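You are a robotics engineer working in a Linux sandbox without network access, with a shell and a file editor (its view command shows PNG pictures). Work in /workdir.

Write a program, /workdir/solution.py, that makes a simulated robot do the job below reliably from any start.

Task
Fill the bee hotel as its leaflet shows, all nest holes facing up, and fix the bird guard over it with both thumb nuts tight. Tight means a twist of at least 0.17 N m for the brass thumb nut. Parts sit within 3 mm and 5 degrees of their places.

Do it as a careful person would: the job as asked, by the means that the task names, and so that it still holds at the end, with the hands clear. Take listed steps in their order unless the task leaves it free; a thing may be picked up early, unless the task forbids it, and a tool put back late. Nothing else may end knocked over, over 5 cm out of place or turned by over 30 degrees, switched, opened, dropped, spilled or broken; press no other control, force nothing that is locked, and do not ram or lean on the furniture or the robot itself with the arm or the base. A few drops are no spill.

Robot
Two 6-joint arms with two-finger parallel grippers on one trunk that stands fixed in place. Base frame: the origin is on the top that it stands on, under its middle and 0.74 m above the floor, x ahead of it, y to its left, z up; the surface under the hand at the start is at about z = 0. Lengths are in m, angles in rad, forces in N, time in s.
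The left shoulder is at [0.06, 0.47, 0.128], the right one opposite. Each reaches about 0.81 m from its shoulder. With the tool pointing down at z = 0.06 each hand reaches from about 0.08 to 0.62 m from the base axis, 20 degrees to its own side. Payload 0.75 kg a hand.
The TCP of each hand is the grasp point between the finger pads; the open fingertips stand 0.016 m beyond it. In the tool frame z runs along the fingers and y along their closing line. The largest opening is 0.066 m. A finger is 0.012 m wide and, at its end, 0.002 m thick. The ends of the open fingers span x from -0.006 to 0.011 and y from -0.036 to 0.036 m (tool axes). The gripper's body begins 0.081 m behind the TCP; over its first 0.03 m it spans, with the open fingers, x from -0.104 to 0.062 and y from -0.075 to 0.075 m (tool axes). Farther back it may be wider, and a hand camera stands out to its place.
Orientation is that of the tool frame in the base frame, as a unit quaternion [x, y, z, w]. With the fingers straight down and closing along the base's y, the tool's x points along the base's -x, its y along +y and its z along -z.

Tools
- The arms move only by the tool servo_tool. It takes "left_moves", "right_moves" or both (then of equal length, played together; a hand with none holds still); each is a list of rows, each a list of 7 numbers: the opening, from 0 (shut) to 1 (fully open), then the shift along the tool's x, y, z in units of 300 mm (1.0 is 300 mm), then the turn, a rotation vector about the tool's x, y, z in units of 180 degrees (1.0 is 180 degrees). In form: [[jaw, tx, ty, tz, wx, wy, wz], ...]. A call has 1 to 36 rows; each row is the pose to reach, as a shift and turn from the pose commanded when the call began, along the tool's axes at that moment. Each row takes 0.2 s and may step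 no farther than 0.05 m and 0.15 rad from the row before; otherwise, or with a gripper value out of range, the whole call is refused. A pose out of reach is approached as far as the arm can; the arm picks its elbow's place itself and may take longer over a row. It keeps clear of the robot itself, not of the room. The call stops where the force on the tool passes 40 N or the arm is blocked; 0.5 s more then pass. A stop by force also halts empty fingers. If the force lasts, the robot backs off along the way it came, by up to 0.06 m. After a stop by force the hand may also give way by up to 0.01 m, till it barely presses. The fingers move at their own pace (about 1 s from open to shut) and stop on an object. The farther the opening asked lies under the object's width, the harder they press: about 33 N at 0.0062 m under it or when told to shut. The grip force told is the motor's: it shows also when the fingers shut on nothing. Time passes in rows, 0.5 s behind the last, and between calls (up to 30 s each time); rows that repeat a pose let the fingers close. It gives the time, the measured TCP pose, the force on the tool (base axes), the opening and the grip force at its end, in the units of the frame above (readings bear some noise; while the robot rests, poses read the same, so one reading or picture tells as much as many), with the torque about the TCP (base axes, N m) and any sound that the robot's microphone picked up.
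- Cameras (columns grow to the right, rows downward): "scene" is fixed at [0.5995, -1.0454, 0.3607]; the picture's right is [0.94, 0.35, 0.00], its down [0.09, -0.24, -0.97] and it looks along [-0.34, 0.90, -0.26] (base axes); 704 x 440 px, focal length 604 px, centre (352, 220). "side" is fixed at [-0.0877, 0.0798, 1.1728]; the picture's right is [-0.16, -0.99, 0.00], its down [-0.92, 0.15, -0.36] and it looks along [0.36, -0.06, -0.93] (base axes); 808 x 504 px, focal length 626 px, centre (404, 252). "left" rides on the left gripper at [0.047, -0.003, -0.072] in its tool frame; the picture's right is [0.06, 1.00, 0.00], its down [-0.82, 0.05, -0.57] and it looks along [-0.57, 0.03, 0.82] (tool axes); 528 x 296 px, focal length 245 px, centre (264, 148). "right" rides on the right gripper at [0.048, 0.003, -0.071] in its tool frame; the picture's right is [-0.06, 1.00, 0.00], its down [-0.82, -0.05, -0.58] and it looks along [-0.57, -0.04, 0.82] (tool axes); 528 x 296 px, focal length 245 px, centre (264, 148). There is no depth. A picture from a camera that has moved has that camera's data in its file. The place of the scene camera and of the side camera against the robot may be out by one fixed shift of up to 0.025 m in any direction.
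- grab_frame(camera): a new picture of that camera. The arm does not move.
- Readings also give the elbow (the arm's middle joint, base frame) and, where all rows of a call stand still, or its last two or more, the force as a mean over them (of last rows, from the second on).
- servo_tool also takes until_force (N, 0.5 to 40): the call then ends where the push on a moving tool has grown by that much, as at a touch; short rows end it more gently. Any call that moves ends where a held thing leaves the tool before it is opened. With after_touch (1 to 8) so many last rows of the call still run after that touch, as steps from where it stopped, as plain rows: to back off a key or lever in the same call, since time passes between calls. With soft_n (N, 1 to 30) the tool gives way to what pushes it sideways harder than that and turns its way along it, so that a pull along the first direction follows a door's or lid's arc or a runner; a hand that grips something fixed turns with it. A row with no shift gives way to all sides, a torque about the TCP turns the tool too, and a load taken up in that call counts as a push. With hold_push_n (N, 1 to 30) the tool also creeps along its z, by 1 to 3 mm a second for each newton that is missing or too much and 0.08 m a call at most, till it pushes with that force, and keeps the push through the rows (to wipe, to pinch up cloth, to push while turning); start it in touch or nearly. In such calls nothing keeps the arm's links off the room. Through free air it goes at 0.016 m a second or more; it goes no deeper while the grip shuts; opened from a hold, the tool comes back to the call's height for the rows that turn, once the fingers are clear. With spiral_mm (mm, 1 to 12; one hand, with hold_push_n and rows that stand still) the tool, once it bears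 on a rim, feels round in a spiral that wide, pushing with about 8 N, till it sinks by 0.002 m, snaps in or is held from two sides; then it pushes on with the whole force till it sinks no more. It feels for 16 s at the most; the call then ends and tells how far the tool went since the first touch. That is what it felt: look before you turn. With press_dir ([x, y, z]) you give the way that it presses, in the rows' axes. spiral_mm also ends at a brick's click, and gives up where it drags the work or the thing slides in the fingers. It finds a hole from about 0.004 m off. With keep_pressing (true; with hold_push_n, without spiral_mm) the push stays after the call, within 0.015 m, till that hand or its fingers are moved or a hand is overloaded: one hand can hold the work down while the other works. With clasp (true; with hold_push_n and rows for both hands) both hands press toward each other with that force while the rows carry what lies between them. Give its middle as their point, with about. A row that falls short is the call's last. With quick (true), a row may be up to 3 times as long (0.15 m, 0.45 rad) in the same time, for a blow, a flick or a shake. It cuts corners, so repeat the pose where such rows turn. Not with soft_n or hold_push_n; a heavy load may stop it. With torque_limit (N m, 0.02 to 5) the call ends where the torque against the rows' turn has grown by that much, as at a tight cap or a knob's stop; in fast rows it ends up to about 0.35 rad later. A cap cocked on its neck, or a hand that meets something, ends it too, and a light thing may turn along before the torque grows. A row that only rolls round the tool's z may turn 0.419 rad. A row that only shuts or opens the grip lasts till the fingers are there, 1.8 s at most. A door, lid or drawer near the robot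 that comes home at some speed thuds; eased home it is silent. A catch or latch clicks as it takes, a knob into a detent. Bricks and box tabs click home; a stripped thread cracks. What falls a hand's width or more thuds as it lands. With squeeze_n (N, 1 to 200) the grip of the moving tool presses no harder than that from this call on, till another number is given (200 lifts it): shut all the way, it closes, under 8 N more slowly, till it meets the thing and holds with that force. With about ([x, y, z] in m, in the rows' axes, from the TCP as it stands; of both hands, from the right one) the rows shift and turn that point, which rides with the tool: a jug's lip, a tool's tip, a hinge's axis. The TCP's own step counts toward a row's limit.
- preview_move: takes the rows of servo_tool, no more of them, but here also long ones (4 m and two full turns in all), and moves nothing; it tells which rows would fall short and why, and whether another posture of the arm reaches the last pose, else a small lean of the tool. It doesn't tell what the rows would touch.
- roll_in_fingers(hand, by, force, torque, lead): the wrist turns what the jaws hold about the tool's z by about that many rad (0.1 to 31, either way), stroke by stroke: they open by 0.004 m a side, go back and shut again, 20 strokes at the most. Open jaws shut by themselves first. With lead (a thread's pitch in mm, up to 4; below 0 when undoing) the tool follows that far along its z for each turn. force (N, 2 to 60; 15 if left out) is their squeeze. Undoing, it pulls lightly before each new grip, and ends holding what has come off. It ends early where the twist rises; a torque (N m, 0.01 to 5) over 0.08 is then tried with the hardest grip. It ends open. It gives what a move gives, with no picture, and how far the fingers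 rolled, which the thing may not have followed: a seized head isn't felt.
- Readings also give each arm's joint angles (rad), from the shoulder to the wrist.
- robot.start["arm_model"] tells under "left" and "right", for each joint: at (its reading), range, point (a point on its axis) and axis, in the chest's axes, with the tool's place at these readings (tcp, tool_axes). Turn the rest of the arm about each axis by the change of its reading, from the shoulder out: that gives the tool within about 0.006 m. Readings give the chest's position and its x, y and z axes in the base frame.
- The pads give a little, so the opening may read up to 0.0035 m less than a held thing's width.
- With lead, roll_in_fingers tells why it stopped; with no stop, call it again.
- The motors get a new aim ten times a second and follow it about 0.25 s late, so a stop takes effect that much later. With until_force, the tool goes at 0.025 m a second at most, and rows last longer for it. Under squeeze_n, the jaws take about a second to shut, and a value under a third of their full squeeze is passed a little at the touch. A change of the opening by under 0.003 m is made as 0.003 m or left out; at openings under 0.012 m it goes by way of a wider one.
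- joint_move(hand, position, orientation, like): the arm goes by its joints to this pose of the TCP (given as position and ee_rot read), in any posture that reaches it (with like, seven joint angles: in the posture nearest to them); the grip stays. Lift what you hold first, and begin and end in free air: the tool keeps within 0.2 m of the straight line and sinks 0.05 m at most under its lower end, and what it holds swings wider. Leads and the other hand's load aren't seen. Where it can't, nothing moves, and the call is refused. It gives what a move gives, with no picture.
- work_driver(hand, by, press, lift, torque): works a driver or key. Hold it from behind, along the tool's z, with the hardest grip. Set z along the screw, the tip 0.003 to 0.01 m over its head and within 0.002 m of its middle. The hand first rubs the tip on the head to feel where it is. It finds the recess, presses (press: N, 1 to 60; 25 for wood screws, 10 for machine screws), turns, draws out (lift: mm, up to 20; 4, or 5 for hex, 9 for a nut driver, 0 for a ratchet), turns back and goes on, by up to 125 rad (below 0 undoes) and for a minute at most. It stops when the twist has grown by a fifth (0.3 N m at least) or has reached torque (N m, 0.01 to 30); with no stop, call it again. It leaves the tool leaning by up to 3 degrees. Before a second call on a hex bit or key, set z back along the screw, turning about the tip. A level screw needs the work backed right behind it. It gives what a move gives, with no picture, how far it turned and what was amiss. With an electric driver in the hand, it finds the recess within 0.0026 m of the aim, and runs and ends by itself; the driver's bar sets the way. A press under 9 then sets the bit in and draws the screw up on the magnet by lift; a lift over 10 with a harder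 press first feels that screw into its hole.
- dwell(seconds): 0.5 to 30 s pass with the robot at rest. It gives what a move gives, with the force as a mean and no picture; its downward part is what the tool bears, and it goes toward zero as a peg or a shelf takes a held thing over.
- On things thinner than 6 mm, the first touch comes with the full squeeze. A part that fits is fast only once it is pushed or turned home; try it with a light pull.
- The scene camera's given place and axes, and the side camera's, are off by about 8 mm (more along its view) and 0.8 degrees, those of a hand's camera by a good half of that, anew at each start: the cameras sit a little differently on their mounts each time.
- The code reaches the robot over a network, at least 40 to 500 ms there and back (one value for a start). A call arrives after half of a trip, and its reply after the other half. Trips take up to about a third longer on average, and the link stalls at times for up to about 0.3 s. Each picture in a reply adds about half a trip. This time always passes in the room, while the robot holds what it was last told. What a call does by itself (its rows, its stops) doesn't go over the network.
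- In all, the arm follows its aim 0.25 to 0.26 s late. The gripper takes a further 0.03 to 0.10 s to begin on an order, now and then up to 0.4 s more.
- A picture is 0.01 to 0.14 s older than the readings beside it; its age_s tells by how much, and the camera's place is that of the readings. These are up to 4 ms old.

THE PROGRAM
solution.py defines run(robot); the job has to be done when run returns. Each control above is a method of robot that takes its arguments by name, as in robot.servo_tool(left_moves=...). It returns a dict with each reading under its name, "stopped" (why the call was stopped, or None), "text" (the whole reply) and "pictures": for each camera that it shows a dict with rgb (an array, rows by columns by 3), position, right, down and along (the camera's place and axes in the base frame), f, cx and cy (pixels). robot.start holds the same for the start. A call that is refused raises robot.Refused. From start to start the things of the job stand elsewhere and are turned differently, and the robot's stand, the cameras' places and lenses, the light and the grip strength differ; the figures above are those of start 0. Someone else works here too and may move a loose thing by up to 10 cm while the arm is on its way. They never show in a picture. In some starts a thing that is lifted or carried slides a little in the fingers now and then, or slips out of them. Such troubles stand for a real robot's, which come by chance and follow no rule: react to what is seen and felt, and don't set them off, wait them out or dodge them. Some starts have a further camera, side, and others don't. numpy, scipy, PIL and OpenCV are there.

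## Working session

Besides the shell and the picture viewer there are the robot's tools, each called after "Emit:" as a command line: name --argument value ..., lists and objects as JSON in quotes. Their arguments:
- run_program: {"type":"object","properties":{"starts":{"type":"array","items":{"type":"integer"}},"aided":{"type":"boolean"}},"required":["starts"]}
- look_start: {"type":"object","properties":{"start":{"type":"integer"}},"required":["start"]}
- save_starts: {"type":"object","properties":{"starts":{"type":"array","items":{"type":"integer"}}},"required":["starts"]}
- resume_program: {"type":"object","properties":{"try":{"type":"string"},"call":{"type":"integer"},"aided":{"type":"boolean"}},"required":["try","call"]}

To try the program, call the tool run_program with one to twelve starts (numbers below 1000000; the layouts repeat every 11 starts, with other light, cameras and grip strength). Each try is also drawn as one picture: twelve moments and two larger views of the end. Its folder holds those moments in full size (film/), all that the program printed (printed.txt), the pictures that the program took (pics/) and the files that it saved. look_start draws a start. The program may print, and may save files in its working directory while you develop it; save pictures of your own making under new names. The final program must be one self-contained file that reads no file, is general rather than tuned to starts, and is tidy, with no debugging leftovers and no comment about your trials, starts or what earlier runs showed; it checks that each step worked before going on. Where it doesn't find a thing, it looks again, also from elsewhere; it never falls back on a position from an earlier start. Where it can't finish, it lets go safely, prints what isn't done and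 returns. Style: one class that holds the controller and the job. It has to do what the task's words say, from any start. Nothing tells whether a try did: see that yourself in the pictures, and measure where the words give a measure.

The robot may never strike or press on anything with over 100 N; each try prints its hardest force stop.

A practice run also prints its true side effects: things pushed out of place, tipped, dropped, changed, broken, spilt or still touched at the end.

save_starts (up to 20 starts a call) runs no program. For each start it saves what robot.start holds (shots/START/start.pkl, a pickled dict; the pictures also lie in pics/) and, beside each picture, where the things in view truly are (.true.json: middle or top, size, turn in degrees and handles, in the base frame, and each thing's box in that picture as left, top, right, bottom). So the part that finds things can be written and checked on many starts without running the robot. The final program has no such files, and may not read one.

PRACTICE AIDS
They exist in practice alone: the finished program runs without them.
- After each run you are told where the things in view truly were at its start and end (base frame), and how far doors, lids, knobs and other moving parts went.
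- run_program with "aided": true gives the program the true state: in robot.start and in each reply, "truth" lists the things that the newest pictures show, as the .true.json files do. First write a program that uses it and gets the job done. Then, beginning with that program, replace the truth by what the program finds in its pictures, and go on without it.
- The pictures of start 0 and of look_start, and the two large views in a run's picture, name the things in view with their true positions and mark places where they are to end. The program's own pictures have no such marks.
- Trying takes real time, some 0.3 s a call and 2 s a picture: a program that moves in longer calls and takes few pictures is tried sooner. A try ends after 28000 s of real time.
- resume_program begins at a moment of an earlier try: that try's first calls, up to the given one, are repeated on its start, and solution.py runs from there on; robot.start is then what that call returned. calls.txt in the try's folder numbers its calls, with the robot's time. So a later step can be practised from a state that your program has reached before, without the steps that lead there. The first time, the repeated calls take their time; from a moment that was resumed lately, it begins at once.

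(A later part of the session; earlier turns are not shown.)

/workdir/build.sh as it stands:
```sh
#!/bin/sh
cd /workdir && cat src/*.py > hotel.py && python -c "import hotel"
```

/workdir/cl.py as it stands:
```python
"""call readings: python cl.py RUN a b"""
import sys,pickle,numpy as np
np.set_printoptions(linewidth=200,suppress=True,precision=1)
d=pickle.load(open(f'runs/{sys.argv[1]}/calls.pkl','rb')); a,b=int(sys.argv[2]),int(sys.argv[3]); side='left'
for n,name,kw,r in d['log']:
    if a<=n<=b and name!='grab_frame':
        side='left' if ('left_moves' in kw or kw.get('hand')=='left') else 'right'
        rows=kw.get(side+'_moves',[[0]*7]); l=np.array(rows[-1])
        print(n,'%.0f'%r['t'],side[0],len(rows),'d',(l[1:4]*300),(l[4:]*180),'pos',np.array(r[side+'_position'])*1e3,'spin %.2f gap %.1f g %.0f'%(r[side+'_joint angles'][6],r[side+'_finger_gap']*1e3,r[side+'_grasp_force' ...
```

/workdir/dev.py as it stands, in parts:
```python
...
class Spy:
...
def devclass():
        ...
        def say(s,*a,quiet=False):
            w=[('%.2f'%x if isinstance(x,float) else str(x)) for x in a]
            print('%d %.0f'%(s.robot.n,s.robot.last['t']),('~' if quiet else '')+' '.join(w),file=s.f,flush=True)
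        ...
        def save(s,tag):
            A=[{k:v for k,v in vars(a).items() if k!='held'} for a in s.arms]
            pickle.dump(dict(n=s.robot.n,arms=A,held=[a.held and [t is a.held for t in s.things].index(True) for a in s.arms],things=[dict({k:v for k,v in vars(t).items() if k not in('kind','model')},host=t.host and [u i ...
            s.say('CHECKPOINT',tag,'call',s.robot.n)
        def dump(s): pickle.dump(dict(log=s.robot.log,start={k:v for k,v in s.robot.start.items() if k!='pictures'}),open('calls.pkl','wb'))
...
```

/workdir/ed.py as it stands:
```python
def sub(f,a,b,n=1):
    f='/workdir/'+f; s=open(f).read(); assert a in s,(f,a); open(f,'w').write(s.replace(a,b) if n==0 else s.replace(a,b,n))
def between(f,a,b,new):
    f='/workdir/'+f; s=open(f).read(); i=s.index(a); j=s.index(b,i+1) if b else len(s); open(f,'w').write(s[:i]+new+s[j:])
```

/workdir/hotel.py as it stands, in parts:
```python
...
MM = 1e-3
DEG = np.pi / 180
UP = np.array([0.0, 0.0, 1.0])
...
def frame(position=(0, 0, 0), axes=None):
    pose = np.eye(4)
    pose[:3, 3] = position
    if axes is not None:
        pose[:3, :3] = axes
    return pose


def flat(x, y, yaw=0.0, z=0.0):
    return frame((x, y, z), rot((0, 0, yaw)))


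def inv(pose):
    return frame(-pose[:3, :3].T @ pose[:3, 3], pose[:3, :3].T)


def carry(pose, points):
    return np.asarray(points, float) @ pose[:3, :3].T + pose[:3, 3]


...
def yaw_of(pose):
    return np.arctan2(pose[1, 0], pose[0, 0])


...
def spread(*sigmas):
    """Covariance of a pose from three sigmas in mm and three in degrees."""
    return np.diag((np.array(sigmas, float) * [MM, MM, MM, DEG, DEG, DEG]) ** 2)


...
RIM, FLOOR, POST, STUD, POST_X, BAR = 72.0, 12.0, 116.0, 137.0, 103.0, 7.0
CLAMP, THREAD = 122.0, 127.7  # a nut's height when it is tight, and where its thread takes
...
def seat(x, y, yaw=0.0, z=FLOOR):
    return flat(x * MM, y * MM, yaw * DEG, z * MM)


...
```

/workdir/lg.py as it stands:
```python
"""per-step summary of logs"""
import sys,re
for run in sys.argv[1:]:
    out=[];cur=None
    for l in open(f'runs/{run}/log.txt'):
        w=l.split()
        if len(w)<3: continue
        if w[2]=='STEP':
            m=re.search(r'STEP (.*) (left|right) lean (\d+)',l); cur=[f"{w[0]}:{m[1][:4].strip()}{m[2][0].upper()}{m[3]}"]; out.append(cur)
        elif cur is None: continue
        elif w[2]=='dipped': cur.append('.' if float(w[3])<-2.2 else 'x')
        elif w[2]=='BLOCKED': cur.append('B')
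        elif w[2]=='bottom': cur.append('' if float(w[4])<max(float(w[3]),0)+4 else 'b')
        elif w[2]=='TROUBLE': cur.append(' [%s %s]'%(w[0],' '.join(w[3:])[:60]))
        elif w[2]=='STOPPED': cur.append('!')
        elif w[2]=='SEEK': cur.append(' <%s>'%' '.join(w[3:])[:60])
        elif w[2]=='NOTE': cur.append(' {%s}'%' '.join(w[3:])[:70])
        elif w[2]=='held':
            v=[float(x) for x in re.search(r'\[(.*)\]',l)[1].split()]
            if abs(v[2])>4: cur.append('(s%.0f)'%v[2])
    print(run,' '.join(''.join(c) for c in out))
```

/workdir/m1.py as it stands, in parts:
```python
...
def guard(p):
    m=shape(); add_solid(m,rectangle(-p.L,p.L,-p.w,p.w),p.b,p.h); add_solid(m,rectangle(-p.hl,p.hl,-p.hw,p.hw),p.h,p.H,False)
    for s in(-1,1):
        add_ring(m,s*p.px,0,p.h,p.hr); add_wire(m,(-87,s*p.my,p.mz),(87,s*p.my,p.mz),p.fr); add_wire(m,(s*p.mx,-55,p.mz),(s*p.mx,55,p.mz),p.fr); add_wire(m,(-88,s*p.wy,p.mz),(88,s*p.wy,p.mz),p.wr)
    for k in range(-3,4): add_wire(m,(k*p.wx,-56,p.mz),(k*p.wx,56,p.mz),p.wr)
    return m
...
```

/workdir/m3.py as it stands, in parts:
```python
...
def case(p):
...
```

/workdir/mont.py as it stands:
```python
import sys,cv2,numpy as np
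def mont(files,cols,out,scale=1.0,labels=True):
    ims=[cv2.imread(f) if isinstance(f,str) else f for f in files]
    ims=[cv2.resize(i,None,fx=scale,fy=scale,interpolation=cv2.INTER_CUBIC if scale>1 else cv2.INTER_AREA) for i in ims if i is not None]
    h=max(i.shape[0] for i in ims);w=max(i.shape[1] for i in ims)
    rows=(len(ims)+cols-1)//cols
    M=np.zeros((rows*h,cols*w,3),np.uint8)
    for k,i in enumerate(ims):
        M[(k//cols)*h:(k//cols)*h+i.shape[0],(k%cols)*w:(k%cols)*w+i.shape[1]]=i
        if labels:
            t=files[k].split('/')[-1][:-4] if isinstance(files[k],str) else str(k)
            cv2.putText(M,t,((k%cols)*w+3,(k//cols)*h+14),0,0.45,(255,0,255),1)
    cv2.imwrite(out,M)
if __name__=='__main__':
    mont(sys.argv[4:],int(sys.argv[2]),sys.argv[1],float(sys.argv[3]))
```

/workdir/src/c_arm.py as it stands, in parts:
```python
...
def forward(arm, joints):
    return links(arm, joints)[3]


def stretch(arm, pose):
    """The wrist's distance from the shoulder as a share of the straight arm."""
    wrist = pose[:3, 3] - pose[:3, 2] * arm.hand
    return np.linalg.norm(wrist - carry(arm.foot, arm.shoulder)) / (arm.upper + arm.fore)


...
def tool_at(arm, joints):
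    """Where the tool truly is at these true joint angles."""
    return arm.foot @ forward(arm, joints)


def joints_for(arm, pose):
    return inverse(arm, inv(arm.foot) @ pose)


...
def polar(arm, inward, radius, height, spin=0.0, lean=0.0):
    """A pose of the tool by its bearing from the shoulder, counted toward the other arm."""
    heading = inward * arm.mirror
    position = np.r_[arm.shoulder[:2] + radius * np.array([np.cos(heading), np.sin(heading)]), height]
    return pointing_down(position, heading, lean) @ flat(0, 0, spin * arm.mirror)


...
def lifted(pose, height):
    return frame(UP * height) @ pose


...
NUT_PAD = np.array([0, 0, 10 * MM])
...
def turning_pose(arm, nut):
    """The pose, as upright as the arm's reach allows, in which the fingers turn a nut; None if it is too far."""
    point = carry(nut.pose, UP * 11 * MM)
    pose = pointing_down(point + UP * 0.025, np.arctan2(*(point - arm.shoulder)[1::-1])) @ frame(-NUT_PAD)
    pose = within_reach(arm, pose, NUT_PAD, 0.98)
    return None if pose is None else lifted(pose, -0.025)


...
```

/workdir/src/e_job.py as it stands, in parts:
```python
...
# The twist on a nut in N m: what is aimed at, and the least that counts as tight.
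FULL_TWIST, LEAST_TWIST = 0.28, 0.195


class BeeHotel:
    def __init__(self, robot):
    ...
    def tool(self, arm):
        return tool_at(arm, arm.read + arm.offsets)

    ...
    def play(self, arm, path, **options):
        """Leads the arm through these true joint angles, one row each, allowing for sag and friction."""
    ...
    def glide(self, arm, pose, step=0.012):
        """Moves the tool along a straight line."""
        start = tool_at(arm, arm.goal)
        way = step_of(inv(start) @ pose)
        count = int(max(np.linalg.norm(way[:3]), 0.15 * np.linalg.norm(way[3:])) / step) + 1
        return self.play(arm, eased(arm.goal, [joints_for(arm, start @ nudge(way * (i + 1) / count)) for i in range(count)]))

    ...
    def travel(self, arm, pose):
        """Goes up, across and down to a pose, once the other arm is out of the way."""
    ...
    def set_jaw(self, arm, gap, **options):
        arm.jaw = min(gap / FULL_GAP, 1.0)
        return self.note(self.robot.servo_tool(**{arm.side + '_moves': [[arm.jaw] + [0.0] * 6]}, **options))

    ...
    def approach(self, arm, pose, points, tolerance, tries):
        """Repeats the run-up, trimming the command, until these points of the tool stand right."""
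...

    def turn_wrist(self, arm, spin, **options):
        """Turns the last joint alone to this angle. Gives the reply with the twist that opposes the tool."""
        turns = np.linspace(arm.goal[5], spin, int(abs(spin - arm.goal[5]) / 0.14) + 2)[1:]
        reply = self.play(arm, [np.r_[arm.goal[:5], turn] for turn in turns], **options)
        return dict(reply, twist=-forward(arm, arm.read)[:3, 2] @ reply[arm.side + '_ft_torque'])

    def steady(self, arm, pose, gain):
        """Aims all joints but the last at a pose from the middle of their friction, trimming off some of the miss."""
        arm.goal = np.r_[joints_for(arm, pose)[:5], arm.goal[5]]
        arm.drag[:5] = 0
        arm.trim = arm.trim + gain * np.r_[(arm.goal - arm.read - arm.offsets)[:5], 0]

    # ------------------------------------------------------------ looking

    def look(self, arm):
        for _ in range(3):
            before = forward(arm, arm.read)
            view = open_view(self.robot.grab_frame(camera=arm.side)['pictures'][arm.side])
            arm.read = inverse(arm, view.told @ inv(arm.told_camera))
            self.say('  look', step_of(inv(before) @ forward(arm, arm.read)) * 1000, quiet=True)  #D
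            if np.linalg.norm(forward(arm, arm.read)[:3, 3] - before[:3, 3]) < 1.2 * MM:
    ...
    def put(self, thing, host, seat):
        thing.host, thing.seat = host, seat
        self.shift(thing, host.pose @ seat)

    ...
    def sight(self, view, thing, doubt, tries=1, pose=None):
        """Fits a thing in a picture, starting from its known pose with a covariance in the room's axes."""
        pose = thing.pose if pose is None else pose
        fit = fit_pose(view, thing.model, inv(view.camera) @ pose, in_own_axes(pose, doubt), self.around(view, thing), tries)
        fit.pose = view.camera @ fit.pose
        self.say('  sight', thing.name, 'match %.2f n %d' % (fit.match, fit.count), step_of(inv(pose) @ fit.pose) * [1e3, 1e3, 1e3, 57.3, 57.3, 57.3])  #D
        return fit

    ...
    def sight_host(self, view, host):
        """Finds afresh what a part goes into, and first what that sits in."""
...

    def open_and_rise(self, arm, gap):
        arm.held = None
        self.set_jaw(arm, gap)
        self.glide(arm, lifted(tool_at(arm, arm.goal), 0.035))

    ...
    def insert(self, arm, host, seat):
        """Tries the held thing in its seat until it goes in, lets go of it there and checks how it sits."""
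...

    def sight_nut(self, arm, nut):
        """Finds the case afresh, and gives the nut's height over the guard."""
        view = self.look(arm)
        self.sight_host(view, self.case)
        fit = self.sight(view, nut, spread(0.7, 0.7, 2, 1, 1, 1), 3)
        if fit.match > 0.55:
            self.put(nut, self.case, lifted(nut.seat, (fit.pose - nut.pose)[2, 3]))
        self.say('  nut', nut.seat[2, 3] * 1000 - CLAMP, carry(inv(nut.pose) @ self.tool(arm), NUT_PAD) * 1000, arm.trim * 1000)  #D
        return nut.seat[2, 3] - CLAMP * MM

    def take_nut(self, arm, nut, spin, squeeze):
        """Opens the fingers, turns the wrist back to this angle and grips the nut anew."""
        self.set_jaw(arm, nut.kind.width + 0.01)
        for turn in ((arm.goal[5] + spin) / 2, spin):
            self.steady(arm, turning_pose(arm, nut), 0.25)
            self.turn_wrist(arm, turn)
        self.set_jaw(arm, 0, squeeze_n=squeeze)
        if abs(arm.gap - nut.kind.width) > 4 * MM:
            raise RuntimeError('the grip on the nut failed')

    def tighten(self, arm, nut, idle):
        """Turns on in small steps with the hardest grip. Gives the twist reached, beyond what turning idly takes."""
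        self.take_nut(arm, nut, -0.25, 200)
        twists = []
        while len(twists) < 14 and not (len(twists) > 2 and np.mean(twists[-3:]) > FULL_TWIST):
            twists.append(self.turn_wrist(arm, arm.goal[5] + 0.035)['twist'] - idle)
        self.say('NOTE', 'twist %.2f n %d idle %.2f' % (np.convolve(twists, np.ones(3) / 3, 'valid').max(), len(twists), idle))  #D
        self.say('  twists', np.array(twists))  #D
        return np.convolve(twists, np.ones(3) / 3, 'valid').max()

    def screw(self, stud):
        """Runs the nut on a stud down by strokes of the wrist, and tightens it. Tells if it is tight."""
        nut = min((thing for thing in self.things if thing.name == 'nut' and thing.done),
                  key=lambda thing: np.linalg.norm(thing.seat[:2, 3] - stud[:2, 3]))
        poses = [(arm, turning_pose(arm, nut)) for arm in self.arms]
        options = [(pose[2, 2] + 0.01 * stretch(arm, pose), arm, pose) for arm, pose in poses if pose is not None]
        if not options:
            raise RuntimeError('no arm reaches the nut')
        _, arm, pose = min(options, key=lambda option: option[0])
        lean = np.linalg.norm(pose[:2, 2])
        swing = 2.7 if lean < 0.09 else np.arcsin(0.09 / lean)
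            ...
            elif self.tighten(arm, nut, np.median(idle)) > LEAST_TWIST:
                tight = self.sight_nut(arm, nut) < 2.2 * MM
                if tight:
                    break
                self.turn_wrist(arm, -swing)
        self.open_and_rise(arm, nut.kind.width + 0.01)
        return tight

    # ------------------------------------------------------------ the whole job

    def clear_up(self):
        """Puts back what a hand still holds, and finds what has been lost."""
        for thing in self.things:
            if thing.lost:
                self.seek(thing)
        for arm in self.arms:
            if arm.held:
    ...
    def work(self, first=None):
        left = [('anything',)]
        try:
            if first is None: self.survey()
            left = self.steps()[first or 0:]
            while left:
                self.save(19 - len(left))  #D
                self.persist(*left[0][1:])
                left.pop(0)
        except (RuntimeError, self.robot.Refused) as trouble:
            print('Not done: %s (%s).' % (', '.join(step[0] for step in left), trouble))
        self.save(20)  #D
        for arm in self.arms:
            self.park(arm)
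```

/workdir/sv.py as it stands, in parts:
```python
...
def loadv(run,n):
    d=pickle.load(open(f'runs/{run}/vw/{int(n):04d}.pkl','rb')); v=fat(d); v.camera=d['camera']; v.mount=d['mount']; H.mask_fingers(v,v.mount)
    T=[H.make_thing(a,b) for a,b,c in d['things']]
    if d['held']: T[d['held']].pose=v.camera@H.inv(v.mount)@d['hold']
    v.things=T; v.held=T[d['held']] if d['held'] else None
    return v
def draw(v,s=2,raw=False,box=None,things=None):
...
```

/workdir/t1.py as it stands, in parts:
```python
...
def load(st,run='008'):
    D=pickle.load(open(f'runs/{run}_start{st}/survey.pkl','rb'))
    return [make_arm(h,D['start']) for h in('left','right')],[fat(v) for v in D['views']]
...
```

View /workdir/v/a.png

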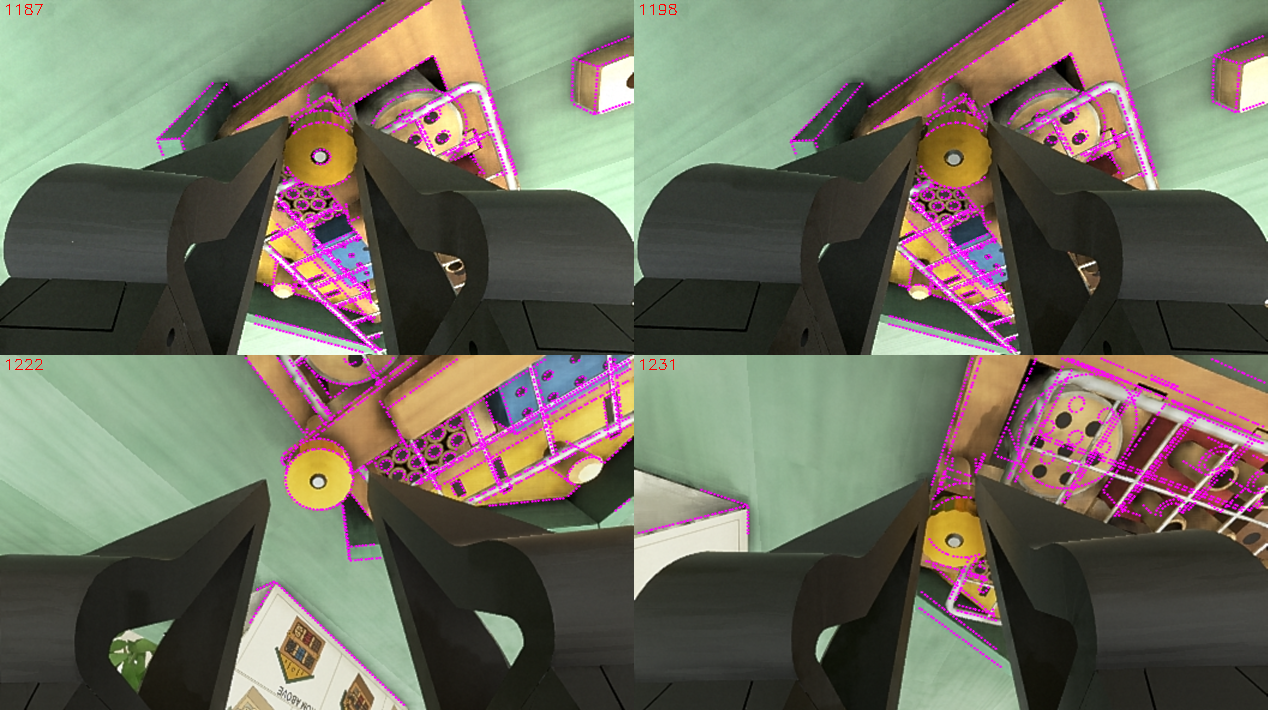

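```bash
cd /workdir && python - <<'E'
from ed import *
f='src/e_job.py'
between(f,"    def turn_wrist(self, arm, spin, **options):","    # ------------------------------------------------------------ looking",'''    def turn_wrist(self, arm, spin, **options):
        """Turns the last joint alone to this angle. Gives the reply with the twist that opposes the tool."""
        turns = np.linspace(arm.goal[5], spin, int(abs(spin - arm.goal[5]) / 0.14) + 2)[1:]
        arm.drag[:5] = 0
        reply = self.play(arm, [np.r_[arm.goal[:5], turn] for turn in turns], **options)
        return dict(reply, twist=-forward(arm, arm.read)[:3, 2] @ reply[arm.side + '_ft_torque'])

''')
sub(f,'''    def open_and_rise(self, arm, gap):
        arm.held = None
        self.set_jaw(arm, gap)
        self.glide(arm, lifted(tool_at(arm, arm.goal), 0.035))''','''    def open_and_rise(self, arm, gap, rise=0.035):
        arm.held = None
        self.set_jaw(arm, gap)
        self.glide(arm, lifted(tool_at(arm, arm.goal), rise))''')
between(f,"    def sight_nut(self, arm, nut):","    # ------------------------------------------------------------ the whole job",'''    def sight_nut(self, arm, nut):
        """Finds the case and a nut on its stud afresh. Gives the nut's height over the guard."""
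        view = self.look(arm)
        self.sight_host(view, self.case)
        on_stud = frame((np.sign(nut.seat[0, 3]) * POST_X * MM, 0, nut.seat[2, 3]))
        fit = self.sight(view, nut, spread(0.7, 0.7, 2, 1, 1, 1), 3, self.case.pose @ on_stud)
        if fit.match < 0.45:
            raise RuntimeError('the nut is not on its stud')
        self.put(nut, self.case, frame((inv(self.case.pose) @ fit.pose)[:3, 3]))
        self.say('  nut', nut.seat[2, 3] * 1000 - CLAMP, nut.seat[:2, 3] * 1000, self.case.pose[:2, 3] * 1000, yaw_of(self.case.pose) / DEG)  #D
        return nut.seat[2, 3] - CLAMP * MM

    def stroke(self, arm, nut, start, inset, squeeze):
        """Turns the wrist back above a nut and grips it, inset toward the middle of the pads."""
        self.turn_wrist(arm, start)
        self.sight_nut(arm, nut)
        pose = turning_pose(arm, nut) @ flat(0, 0, start) @ frame((-inset, 0, 0))
        self.approach(arm, pose, NUT_PAD[None], 0.9 * MM, 10)
        self.set_jaw(arm, 0, squeeze_n=squeeze)
        if abs(arm.gap - nut.kind.width) > 4 * MM:
            self.open_and_rise(arm, NUT_GAP)
            raise RuntimeError('the grip on the nut failed')

    def tighten(self, arm, nut, idle):
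        """Turns on in small steps with the hardest grip. Gives the twist reached, beyond what turning idly takes."""
        self.stroke(arm, nut, -0.25, 3 * MM, 200)
        twists, most = [], 0
        while len(twists) < 16 and most < FULL_TWIST:
            twists.append(self.turn_wrist(arm, arm.goal[5] + 0.03)['twist'] - idle)
            most = max(most, sum(twists[-3:]) / 3)
        self.open_and_rise(arm, NUT_GAP, 0.016)
        self.say('NOTE', 'twist %.2f n %d idle %.2f' % (most, len(twists), idle))  #D
        self.say('  twists', np.array(twists))  #D
        return most

    def screw(self, stud):
        """Runs the nut on a stud down by strokes of the wrist, and tightens it. Tells if it is tight."""
        nut = min((thing for thing in self.things if thing.name == 'nut' and thing.done),
                  key=lambda thing: np.linalg.norm(thing.seat[:2, 3] - stud[:2, 3]))
        poses = [(arm, turning_pose(arm, nut)) for arm in self.arms]
        options = [(pose[2, 2] + 0.01 * stretch(arm, pose), arm, pose) for arm, pose in poses if pose is not None]
        if not options:
            raise RuntimeError('no arm reaches the nut')
        _, arm, pose = min(options, key=lambda option: option[0])
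        lean = np.linalg.norm(pose[:2, 2])
        swing = 2.85 if lean < SKEW else np.arcsin(SKEW / lean)
        self.say('STEP screw', arm.side, 'lean %.0f' % (lean / DEG), swing)  #D
        self.set_jaw(arm, NUT_GAP)
        self.travel(arm, lifted(pose, 0.02))
        idle = [0.05]
        for _ in range(int(25 / swing) + 2):
            self.stroke(arm, nut, -swing, MM, 16)
            reply = self.turn_wrist(arm, swing, torque_limit=0.1)
            self.open_and_rise(arm, NUT_GAP, 0.016)
            if not reply['stopped']:
                idle.append(reply['twist'])
            if reply['stopped'] or nut.seat[2, 3] < (CLAMP + 0.3) * MM:
                twist = self.tighten(arm, nut, np.median(idle))
                for _ in range(2):
                    if 0.1 < twist < FULL_TWIST:
                        twist = max(twist, self.tighten(arm, nut, np.median(idle)))
                if twist > LEAST_TWIST:
                    if self.sight_nut(arm, nut) < 2.2 * MM:
                        return True
                    self.stroke(arm, nut, swing, MM, 200)
                    self.turn_wrist(arm, -swing)
                    self.open_and_rise(arm, NUT_GAP, 0.016)
        return False

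''')
sub(f,"FULL_TWIST, LEAST_TWIST = 0.28, 0.195\n","FULL_TWIST, LEAST_TWIST = 0.28, 0.19\n# The opening for a regrip of a nut, and how far its pads may slant when the tool has to lean.\nNUT_GAP, SKEW = 0.037, 5 * DEG\n")
sub('src/c_arm.py',"point = carry(nut.pose, UP * 11 * MM)","point = carry(nut.pose, UP * 10.5 * MM)")
sub(f,"        self.save(20)  #D\n","        self.save(20)  #D\n")
E
./build.sh && cat > solution.py <<'E'
import sys,traceback
sys.path.insert(0,'/workdir')
from hotel import *
from dev import *
def run(robot):
    Dev,resumed=devclass(); B=Dev(robot)
    try: B.work()
    except Exception: B.say(traceback.format_exc()); print(traceback.format_exc()[-400:])
    B.dump()
E
python - <<'E'
import numpy as np,hotel as H
# is the tool's turn about its own z the same as the last joint's?
import pickle
S=pickle.load(open('runs/016_start5/state_16.pkl','rb'))
for a in S['arms']:
    a=H.Rec(**a); p=H.polar(a,0.9,0.45,0.15); print(H.joints_for(a,p@H.flat(0,0,-2.85)).round(2),a.limits[5],a.offsets.round(3))
E
nproc; free -g | head -2
```

```text
[-0.9   0.33  1.39 -0.    1.43 -2.85] [-3.05433  3.05433] [-0.01   0.     0.001  0.024  0.007 -0.006]
[ 0.9   0.07  1.65  0.01  1.42 -2.85] [-3.05433  3.05433] [-0.004  0.005  0.003  0.003  0.028 -0.032]
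2
               total        used        free      shared  buff/cache   available
Mem:               3           0           3           0           0           3
```

Emit:
run_program --starts '[11,12,13,14,15,16]'

```text
start 11: the program ran to its end; ended at 1754 s after 970 calls; force stops 0; side effects: none; picture: runs/017_start11/film.png
truly, at the start (base frame, m): bee hotel case middle [0.344, -0.012, 0.069], turned -88.0 degrees; long divider middle [0.172, 0.292, 0.03], turned -90.0 degrees; short divider middle [0.244, -0.251, 0.03], turned -69.0 degrees; short divider middle [0.259, -0.422, 0.03], turned -76.0 degrees; drilled oak block middle [0.459, -0.31, 0.04], turned -75.0 degrees; tube holder middle [0.387, -0.575, 0.038], turned 67.0 degrees; drilled birch log middle [0.518, 0.027, 0.04], turned 8.0 degrees; bamboo bundle middle [0.348, -0.486, 0.04], turned -88.0 degrees; drilled blue block middle [0.532, -0.137, 0.04], turned -26.0 degrees; reed bundle middle [0.337, -0.322, 0.04], turned -1.0 degrees; card nest tube middle [0.177, -0.111, 0.047], turned -103.0 degrees; card nest tube middle [0.168, -0.152, 0.047], turned -103.0 degrees; card nest tube middle [0.158, -0.192, 0.047], turned -103.0 degrees; card nest tube middle [0.148, -0.233, 0.047], turned -103.0 degrees; lacewing loft middle [0.317, 0.301, 0.042], turned -89.0 degrees; bird guard middle [0.46, 0.265, 0.01], turned -84.0 degrees
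truly, at the end (base frame, m): bee hotel case middle [0.334, -0.017, 0.069], turned -91.0 degrees; long divider middle [0.296, -0.017, 0.042], turned -91.0 degrees; short divider middle [0.295, -0.049, 0.042], turned -1.0 degrees; short divider middle [0.296, 0.015, 0.042], turned -1.0 degrees; drilled oak block middle [0.263, 0.047, 0.052], turned 0.0 degrees; tube holder middle [0.265, -0.017, 0.05], turned 179.0 degrees; drilled birch log middle [0.262, -0.081, 0.052], turned 30.0 degrees; bamboo bundle middle [0.329, 0.046, 0.052], turned -33.0 degrees; drilled blue block middle [0.327, -0.018, 0.052], turned -1.0 degrees; reed bundle middle [0.327, -0.081, 0.052], turned 34.0 degrees; card nest tube middle [0.278, -0.005, 0.07], turned -121.0 degrees; card nest tube middle [0.277, -0.03, 0.07], turned -102.0 degrees; card nest tube middle [0.252, -0.03, 0.07], turned -106.0 degrees; card nest tube middle [0.252, -0.005, 0.07], turned -124.0 degrees; lacewing loft middle [0.402, -0.02, 0.054], turned -91.0 degrees; bird guard middle [0.295, -0.017, 0.126], turned -91.0 degrees

start 12: the program ran to its end; ended at 824 s after 454 calls; force stops 0; side effects: none; picture: runs/017_start12/film.png
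truly, at the start (base frame, m): bee hotel case middle [0.249, 0.12, 0.069], turned 180.0 degrees; long divider middle [0.228, 0.367, 0.03], turned -81.0 degrees; short divider middle [0.36, -0.15, 0.03], turned -92.0 degrees; short divider middle [0.271, -0.306, 0.03], turned -127.0 degrees; drilled oak block middle [0.628, -0.198, 0.04], turned -6.0 degrees; tube holder middle [0.463, -0.416, 0.038], turned 155.0 degrees; drilled birch log middle [0.466, 0.05, 0.04], turned -83.0 degrees; bamboo bundle middle [0.534, -0.194, 0.04], turned -74.0 degrees; drilled blue block middle [0.435, -0.077, 0.04], turned 27.0 degrees; reed bundle middle [0.467, -0.295, 0.04], turned 62.0 degrees; card nest tube middle [0.265, -0.035, 0.047], turned -93.0 degrees; card nest tube middle [0.263, -0.077, 0.047], turned -93.0 degrees; card nest tube middle [0.261, -0.119, 0.047], turned -93.0 degrees; card nest tube middle [0.258, -0.161, 0.047], turned -93.0 degrees; lacewing loft middle [0.327, 0.407, 0.042], turned -92.0 degrees; bird guard middle [0.447, 0.38, 0.01], turned -85.0 degrees
truly, at the end (base frame, m): bee hotel case middle [0.249, 0.12, 0.069], turned 180.0 degrees; long divider middle [0.249, 0.159, 0.042], turned 180.0 degrees; short divider middle [0.218, 0.159, 0.042], turned -90.0 degrees; short divider middle [0.282, 0.159, 0.042], turned -90.0 degrees; drilled oak block middle [0.223, -0.042, 0.037], turned 106.0 degrees; tube holder middle [0.463, -0.416, 0.038], turned 155.0 degrees; drilled birch log middle [0.466, 0.05, 0.04], turned -83.0 degrees; bamboo bundle middle [0.312, 0.127, 0.052], turned -62.0 degrees; drilled blue block middle [0.249, 0.127, 0.052], turned 1.0 degrees; reed bundle middle [0.187, 0.127, 0.052], turned 121.0 degrees; card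 nest tube middle [0.276, -0.036, 0.047], turned -105.0 degrees; card nest tube middle [0.271, -0.078, 0.047], turned -95.0 degrees; card nest tube middle [0.266, -0.12, 0.047], turned -97.0 degrees; card nest tube middle [0.261, -0.161, 0.047], turned -97.0 degrees; lacewing loft middle [0.249, 0.05, 0.054], turned 180.0 degrees; bird guard middle [0.447, 0.38, 0.01], turned -85.0 degrees
Not done: oak block in the case, tube holder in the case, birch log in the case, tube in the holder, tube in the holder, tube in the holder, tube in the holder, guard on the posts, nut on its stud, nut tight, nut on its stud, nut tight (the oak block is nowhere to be seen).

start 13: the program ran to its end; ended at 1897 s after 1113 calls; force stops 0; side effects: none; picture: runs/017_start13/film.png
truly, at the start (base frame, m): bee hotel case middle [0.362, 0.125, 0.069], turned -91.0 degrees; long divider middle [0.218, 0.368, 0.03], turned -90.0 degrees; short divider middle [0.403, -0.117, 0.03], turned -88.0 degrees; short divider middle [0.369, -0.272, 0.03], turned -85.0 degrees; drilled oak block middle [0.572, -0.119, 0.04], turned 5.0 degrees; tube holder middle [0.455, -0.27, 0.038], turned -43.0 degrees; drilled birch log middle [0.442, -0.41, 0.04], turned 52.0 degrees; bamboo bundle middle [0.557, 0.099, 0.04], turned 19.0 degrees; drilled blue block middle [0.196, 0.006, 0.04], turned -109.0 degrees; reed bundle middle [0.546, -0.339, 0.04], turned 76.0 degrees; card nest tube middle [0.273, -0.112, 0.047], turned -98.0 degrees; card nest tube middle [0.267, -0.154, 0.047], turned -98.0 degrees; card nest tube middle [0.261, -0.195, 0.047], turned -98.0 degrees; card nest tube middle [0.255, -0.237, 0.047], turned -98.0 degrees; lacewing loft middle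 [0.109, 0.232, 0.042], turned 125.0 degrees; bird guard middle [0.368, 0.459, 0.01], turned 113.0 degrees
truly, at the end (base frame, m): bee hotel case middle [0.351, 0.137, 0.069], turned -93.0 degrees; long divider middle [0.313, 0.139, 0.042], turned -93.0 degrees; short divider middle [0.315, 0.171, 0.042], turned -4.0 degrees; short divider middle [0.311, 0.106, 0.042], turned -3.0 degrees; drilled oak block middle [0.284, 0.204, 0.052], turned 87.0 degrees; tube holder middle [0.282, 0.141, 0.05], turned -3.0 degrees; drilled birch log middle [0.276, 0.076, 0.052], turned 88.0 degrees; bamboo bundle middle [0.348, 0.2, 0.052], turned 90.0 degrees; drilled blue block middle [0.345, 0.137, 0.052], turned -93.0 degrees; reed bundle middle [0.34, 0.073, 0.052], turned 146.0 degrees; card nest tube middle [0.294, 0.127, 0.07], turned -96.0 degrees; card nest tube middle [0.296, 0.152, 0.07], turned -78.0 degrees; card nest tube middle [0.269, 0.129, 0.07], turned -86.0 degrees; card nest tube middle [0.271, 0.154, 0.07], turned -68.0 degrees; lacewing loft middle [0.42, 0.132, 0.054], turned -93.0 degrees; bird guard middle [0.312, 0.139, 0.126], turned 87.0 degrees

start 14: the program ran to its end; ended at 2609 s after 1280 calls; force stops 0; side effects: none; picture: runs/017_start14/film.png
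truly, at the start (base frame, m): bee hotel case middle [0.359, 0.109, 0.069], turned -91.0 degrees; long divider middle [0.272, 0.354, 0.03], turned -111.0 degrees; short divider middle [0.372, -0.143, 0.03], turned -89.0 degrees; short divider middle [0.318, -0.294, 0.03], turned -89.0 degrees; drilled oak block middle [0.391, -0.446, 0.04], turned 92.0 degrees; tube holder middle [0.547, -0.378, 0.038], turned 178.0 degrees; drilled birch log middle [0.374, -0.339, 0.04], turned 11.0 degrees; bamboo bundle middle [0.455, -0.169, 0.04], turned 147.0 degrees; drilled blue block middle [0.573, -0.184, 0.04], turned -125.0 degrees; reed bundle middle [0.097, -0.253, 0.04], turned 124.0 degrees; card nest tube middle [0.27, -0.114, 0.047], turned -99.0 degrees; card nest tube middle [0.264, -0.156, 0.047], turned -99.0 degrees; card nest tube middle [0.257, -0.197, 0.047], turned -99.0 degrees; card nest tube middle [0.251, -0.239, 0.047], turned -99.0 degrees; lacewing loft middle [0.162, 0.194, 0.042], turned 98.0 degrees; bird guard middle [0.406, 0.408, 0.01], turned -98.0 degrees
truly, at the end (base frame, m): bee hotel case middle [0.335, 0.114, 0.069], turned -88.0 degrees; long divider middle [0.296, 0.113, 0.042], turned -88.0 degrees; short divider middle [0.295, 0.145, 0.042], turned 2.0 degrees; short divider middle [0.297, 0.08, 0.042], turned 2.0 degrees; drilled oak block middle [0.263, 0.176, 0.052], turned 91.0 degrees; tube holder middle [0.265, 0.113, 0.05], turned -88.0 degrees; drilled birch log middle [0.266, 0.046, 0.052], turned 34.0 degrees; bamboo bundle middle [0.325, 0.178, 0.052], turned -143.0 degrees; drilled blue block middle [0.328, 0.114, 0.052], turned -88.0 degrees; reed bundle middle [0.329, 0.051, 0.052], turned 98.0 degrees; card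 nest tube middle [0.277, 0.127, 0.07], turned -92.0 degrees; card nest tube middle [0.252, 0.125, 0.07], turned -59.0 degrees; card nest tube middle [0.278, 0.101, 0.07], turned -74.0 degrees; card nest tube middle [0.253, 0.101, 0.07], turned -74.0 degrees; lacewing loft middle [0.403, 0.114, 0.054], turned -89.0 degrees; bird guard middle [0.295, 0.112, 0.126], turned -88.0 degrees

start 15: the program ran to its end; ended at 2260 s after 1216 calls; force stops 0; side effects: none; picture: runs/017_start15/film.png
truly, at the start (base frame, m): bee hotel case middle [0.351, 0.089, 0.069], turned -7.0 degrees; long divider middle [0.213, 0.382, 0.03], turned -74.0 degrees; short divider middle [0.366, -0.129, 0.03], turned -80.0 degrees; short divider middle [0.325, -0.197, 0.03], turned -90.0 degrees; drilled oak block middle [0.435, -0.145, 0.04], turned 36.0 degrees; tube holder middle [0.472, -0.447, 0.038], turned 8.0 degrees; drilled birch log middle [0.617, -0.204, 0.04], turned -22.0 degrees; bamboo bundle middle [0.145, -0.092, 0.04], turned -132.0 degrees; drilled blue block middle [0.619, 0.06, 0.04], turned -21.0 degrees; reed bundle middle [0.474, -0.295, 0.04], turned 114.0 degrees; card nest tube middle [0.236, -0.144, 0.047], turned -80.0 degrees; card nest tube middle [0.244, -0.185, 0.047], turned -80.0 degrees; card nest tube middle [0.251, -0.226, 0.047], turned -80.0 degrees; card nest tube middle [0.259, -0.268, 0.047], turned -80.0 degrees; lacewing loft middle [0.327, 0.34, 0.042], turned -85.0 degrees; bird guard middle [0.45, 0.385, 0.01], turned -90.0 degrees
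truly, at the end (base frame, m): bee hotel case middle [0.349, 0.112, 0.069], turned -4.0 degrees; long divider middle [0.347, 0.073, 0.042], turned 176.0 degrees; short divider middle [0.315, 0.076, 0.042], turned 86.0 degrees; short divider middle [0.379, 0.071, 0.042], turned 86.0 degrees; drilled oak block middle [0.281, 0.046, 0.052], turned 86.0 degrees; tube holder middle [0.346, 0.042, 0.05], turned 86.0 degrees; drilled birch log middle [0.409, 0.038, 0.052], turned -7.0 degrees; bamboo bundle middle [0.284, 0.11, 0.052], turned -125.0 degrees; drilled blue block middle [0.349, 0.105, 0.052], turned -94.0 degrees; reed bundle middle [0.413, 0.101, 0.052], turned 171.0 degrees; card nest tube middle [0.357, 0.029, 0.07], turned -85.0 degrees; card nest tube middle [0.334, 0.056, 0.07], turned -82.0 degrees; card nest tube middle [0.359, 0.054, 0.07], turned -60.0 degrees; card nest tube middle [0.332, 0.031, 0.07], turned -58.0 degrees; lacewing loft middle [0.353, 0.179, 0.054], turned -4.0 degrees; bird guard middle [0.346, 0.072, 0.126], turned 176.0 degrees

start 16: the program ran to its end; ended at 1573 s after 865 calls; force stops 0; side effects: none; picture: runs/017_start16/film.png
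truly, at the start (base frame, m): bee hotel case middle [0.266, 0.047, 0.069], turned 6.0 degrees; long divider middle [0.25, 0.341, 0.03], turned -85.0 degrees; short divider middle [0.407, -0.165, 0.03], turned -122.0 degrees; short divider middle [0.341, -0.319, 0.03], turned -72.0 degrees; drilled oak block middle [0.233, -0.368, 0.04], turned -5.0 degrees; tube holder middle [0.495, -0.132, 0.038], turned 28.0 degrees; drilled birch log middle [0.674, -0.132, 0.04], turned -141.0 degrees; bamboo bundle middle [0.456, 0.103, 0.04], turned 85.0 degrees; drilled blue block middle [0.39, -0.456, 0.04], turned 180.0 degrees; reed bundle middle [0.525, -0.317, 0.04], turned -10.0 degrees; card nest tube middle [0.271, -0.166, 0.047], turned -92.0 degrees; card nest tube middle [0.27, -0.208, 0.047], turned -92.0 degrees; card nest tube middle [0.269, -0.25, 0.047], turned -92.0 degrees; card nest tube middle [0.268, -0.292, 0.047], turned -92.0 degrees; lacewing loft middle [0.325, 0.296, 0.042], turned -95.0 degrees; bird guard middle [0.445, 0.309, 0.01], turned -91.0 degrees
truly, at the end (base frame, m): bee hotel case middle [0.262, 0.039, 0.069], turned 8.0 degrees; long divider middle [0.268, 0.0, 0.042], turned -172.0 degrees; short divider middle [0.237, -0.004, 0.042], turned -82.0 degrees; short divider middle [0.3, 0.005, 0.042], turned -82.0 degrees; drilled oak block middle [0.209, -0.04, 0.052], turned 8.0 degrees; tube holder middle [0.274, -0.031, 0.05], turned 98.0 degrees; drilled birch log middle [0.336, -0.023, 0.052], turned -52.0 degrees; bamboo bundle middle [0.199, 0.022, 0.052], turned 130.0 degrees; drilled blue block middle [0.264, 0.032, 0.052], turned -83.0 degrees; reed bundle middle [0.328, 0.039, 0.052], turned 6.0 degrees; card nest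 tube middle [0.287, -0.041, 0.07], turned -82.0 degrees; card nest tube middle [0.262, -0.045, 0.07], turned -83.0 degrees; card nest tube middle [0.284, -0.016, 0.07], turned -68.0 degrees; card nest tube middle [0.26, -0.02, 0.07], turned -67.0 degrees; lacewing loft middle [0.254, 0.106, 0.054], turned 8.0 degrees; bird guard middle [0.268, 0.0, 0.126], turned -172.0 degrees
Not done: nut on its stud, nut tight (no clear way for the right arm).
```

```bash
cd /workdir; awk 'NR%12==1' /tmp/mem.log; python lg.py $(cd runs; ls -d 017_*); cat runs/017_*/printed.txt
```

```text
bash: line 195: setsid: command not found
017_start11 71:longL10. 104:shorR20. 139:shorR10. 173:loftL28. 210:bambR20. 244:blueR10. 274:reedR0. 304:oakR20. 335:tubeR10. 367:bircL35. 400:tubeR10. 434:tubeR10. 469:tubeR10. 501:tubeR10. 536:guarL20x.B. 583:nutR20. 611:screL0! {twist 0.30 n 9 idle 0.06} 733:nutR0 [752 the grip on the nut failed] 753:nutR0 [770 the grip on the nut failed] 771:nutR0 [788 the grip on the nut failed] 789:nutR0 [806 the grip on the nut failed] 807:nutR0. 833:screR0! {twist 0.28 n 10 idle 0.09}
017_start12 71:longL0. 110:shorR0 132:shorL28. 170:shorR28. 210:loftL0. 246:bambR35. 279:blueL28. 313:reedR28.B. 355:oakR20(s-6) 374:oakL0! [391 the oak block slipped out of the fingers] <oak block [(np.float32(0.38), 0.14, array([-0.16, 0.02]))]> <oak block [(np.float32(0.34), 0.21, array([-0.19, 0.21]))]> <oak block [(np.float32(0.44), 0.31, array([0.37, 0.29]))]> [451 the oak block is nowhere to be seen]
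017_start13 71:longL0. 106:shorR0 128:shorL20. 166:shorR10 188:shorL20x. 228:loftL10 [237 the loft is not where it was] <loft [(np.float32(0.95), 0.85, array([ 0.01, -0.08]))]> 247:loftL10x. 290:bambL20. 321:blueL0. 353:reedR28. 385:oakR20 404:oakL0. 437:tubeR28.B. 480:bircR20(s-6).B. 522:tubeL20.B.Bx. 581:tubeL28. 616:tubeR35xx. 668:tubeR28. 699:guarL0. 729:nutL0. 757:screL0 {twist 0.01 n 16 idle 0.07}! {twist 0.26 n 16 idle 0.07} {twist 0.26 n 16 idle 0.07} {twist 0.28 n 3 idle 0.07} 941:nutR20. 982:screL0! {twist 0.29 n 14 idle 0.07}
017_start14 71:longL0(s-8).B.B.Bx.B.Bx.B.B.B.B(s6)xx. [229 there is no room for the fingers](s5) 237:longL0xxx.B. 321:shorL28. 355:shorR0 376:shorL10. 410:loftL10x. 453:bambR0 472:bambL0. 504:blueR35. 536:reedR20. 568:oakR42. 599:tubeR28. 633:bircR20. 664:tubeL20. 698:tubeL28. 732:tubeR28x. 772:tubeR28xxxxxxxxxxxxxxx. 917:guarL0. 949:nutL10. 973:screL0 {twist 0.05 n 16 idle 0.05}! {twist 0.30 n 5 idle 0.05} 1113:nutR20. 1146:screL0! {twist 0.29 n 16 idle 0.05}
017_start15 71:longL0. 108:shorR20x. 162:shorR20x. 214:loftL0.B. 263:bambL10. 293:blueL42. 323:reedR35. 357:oakR10. 390:tubeR20xx. 441:bircR28. 479:tubeR20. 520:tubeR20. {seat 0.81 -3.6} 556:tubeR20.Bx. {seat 0.95 -6.2} 607:tubeR20. {seat 0.79 -3.2} 641:guarL10. 670:nutR20. {seat 0.96 -4.2} 703:screL0! {twist 0.29 n 5 idle 0.07} 829:nutR28. 858:screL10 {twist 0.01 n 16 idle 0.08} {twist 0.03 n 16 idle 0.08}! {twist 0.29 n 8 idle 0.08}
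017_start16 71:longL0(s-7). 106:shorR20. 143:shorR10. 179:loftL0. 215:bambL0 [223 the bamboo bundle is not where it was] <bamboo bundle [(np.float32(0.93), 0.95, array([-0.04, -0.06]> 233:bambL0. 264:blueR20. 297:reedR20. 327:oakR0. 357:tubeR10(s-5)xx. 401:bircR35. 434:tubeR0. {seat 0.75 -3.1} 467:tubeR10. 498:tubeR0x. 541:tubeR10. 573:guarL10xxxxx. 639:nutR0. 667:screR0! {twist 0.26 n 16 idle 0.05} {twist 0.25 n 16 idle 0.05} {twist 0.24 n 16 idle 0.05} 839:nutR20 [841 no clear way for the right arm] 842:nutR20 [844 no clear way for the right arm] 845:nutR20 [847 no clear way for the right arm] 848:nutR20 [850 no clear way for the right arm] 851:nutR20 [853 no clear way for the right arm] 854:nutR20 [856 no clear way for the right arm] 857:nutR20 [859 no clear way for the right arm] 860:nutR20 [862 no clear way for the right arm]
Not done: oak block in the case, tube holder in the case, birch log in the case, tube in the holder, tube in the holder, tube in the holder, tube in the holder, guard on the posts, nut on its stud, nut tight, nut on its stud, nut tight (the oak block is nowhere to be seen).
Not done: nut on its stud, nut tight (no clear way for the right arm).
```

```bash
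cd /workdir
ls runs/017_start12 runs/017_start12/pics | head -20; grep -E '^(37[4-9]|38[0-9]|39[0-2]) ' runs/017_start12/log.txt | grep -v '~' | cut -c1-170; python cl.py 017_start12 386 392; ls runs/017_start12/pics | grep scene
```

```text
runs/017_start12:
calls.pkl
calls.txt
film
film.png
log.txt
pics
printed.txt
solution.py
state_0.pkl
state_1.pkl
state_2.pkl
state_20.pkl
state_3.pkl
state_4.pkl
state_5.pkl
state_6.pkl
state_7.pkl
vw

374 669 STEP oak block left lean 0 cost 0.0 goal [0.31 0.19 0.01]
382 688   sight case match 0.00 n 0 [ 0. -0. -0.  0. -0. -0.]
382 688   sight oak block match 0.95 n 204 [-0.28  0.09 -0.24  0.08  0.02  0.38]
382 688   sight nut match 0.90 n 40 [-0.24  0.07  0.01 -0.01  0.01  0.  ]
382 688   sight rack match 0.99 n 91 [-1.13 -1.16  0.03 -0.   -0.01  0.05]
385 692   sight oak block match 0.67 n 334 [ 0.29 -0.32 -0.16  0.09  0.06 -0.21]
387 696   approached 1 [ 0.09 -0.18  0.07] 0.18
388 697   gripped 47.20 33.00
390 699   held match 0.64/0.65 n 377 [ 0.06  0.47  0.32 -0.   -0.14  0.03] gap 47.20
391 702 STOPPED stopped in row 8 (left hand): the held thing left the tool; the commanded pose is now the measured one
391 702 TROUBLE the oak block slipped out of the fingers
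386 694 l 5 d [ 0.8 -0.3 25.2] [-0.  -0.1  0.9] pos [148.6 -32.   81.2] spin -1.00 gap 60.1 g 0 F [ 0.6 -4.1  5.5] Tz 0.05 
387 696 l 8 d [-0.7 -0.5  9. ] [-0.   0.  -0.6] pos [148.8 -31.4  71.8] spin -1.00 gap 60.1 g 0 F [ 2.7 -6.2  6.5] Tz 0.01 
388 697 l 1 d [0. 0. 0.] [0. 0. 0.] pos [148.8 -31.4  71.6] spin -1.00 gap 47.2 g 33 F [ 1.  -1.4  6.6] Tz -0.01 
389 699 l 5 d [ -1.2   2.1 -52.9] [-2.4 -1.5 -0. ] pos [147.4 -31.3  96.2] spin -0.99 gap 47.2 g 32 F [-0.5  1.3 -9.7] Tz 0.01 
391 702 l 20 d [ 269.2  -46.2 -115.6] [ -0.1   2.3 -45.1] pos [147.2 -28.3 231.9] spin -0.99 gap 0.0 g 24 F [  1.3 -11.6   6.9] Tz -0.02 stopped in row 8 (left hand): the held thing left the tool;  heard: thud
000_scene.json
000_scene.png
441_scene.json
441_scene.png
502_scene.json
502_scene.png
503_scene.json
503_scene.png
```

```bash
cd /workdir && python - <<'E'
import cv2,numpy as np,sv,glob
from mont import mont
ns=sorted(int(f[-8:-4]) for f in glob.glob('runs/017_start12/vw/*.pkl'))
ns=[n for n in ns if n>=390][:5]; print(ns)
ims=[sv.draw(sv.loadv('017_start12',n),1.2,True) for n in ns]
s=cv2.imread('runs/017_start12/pics/441_scene.png'); ims.append(cv2.resize(s,(568,355)))
mont(ims,3,'v/a.png',labels=False)
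E
```

```text
[390, 397, 403, 408, 410]
```

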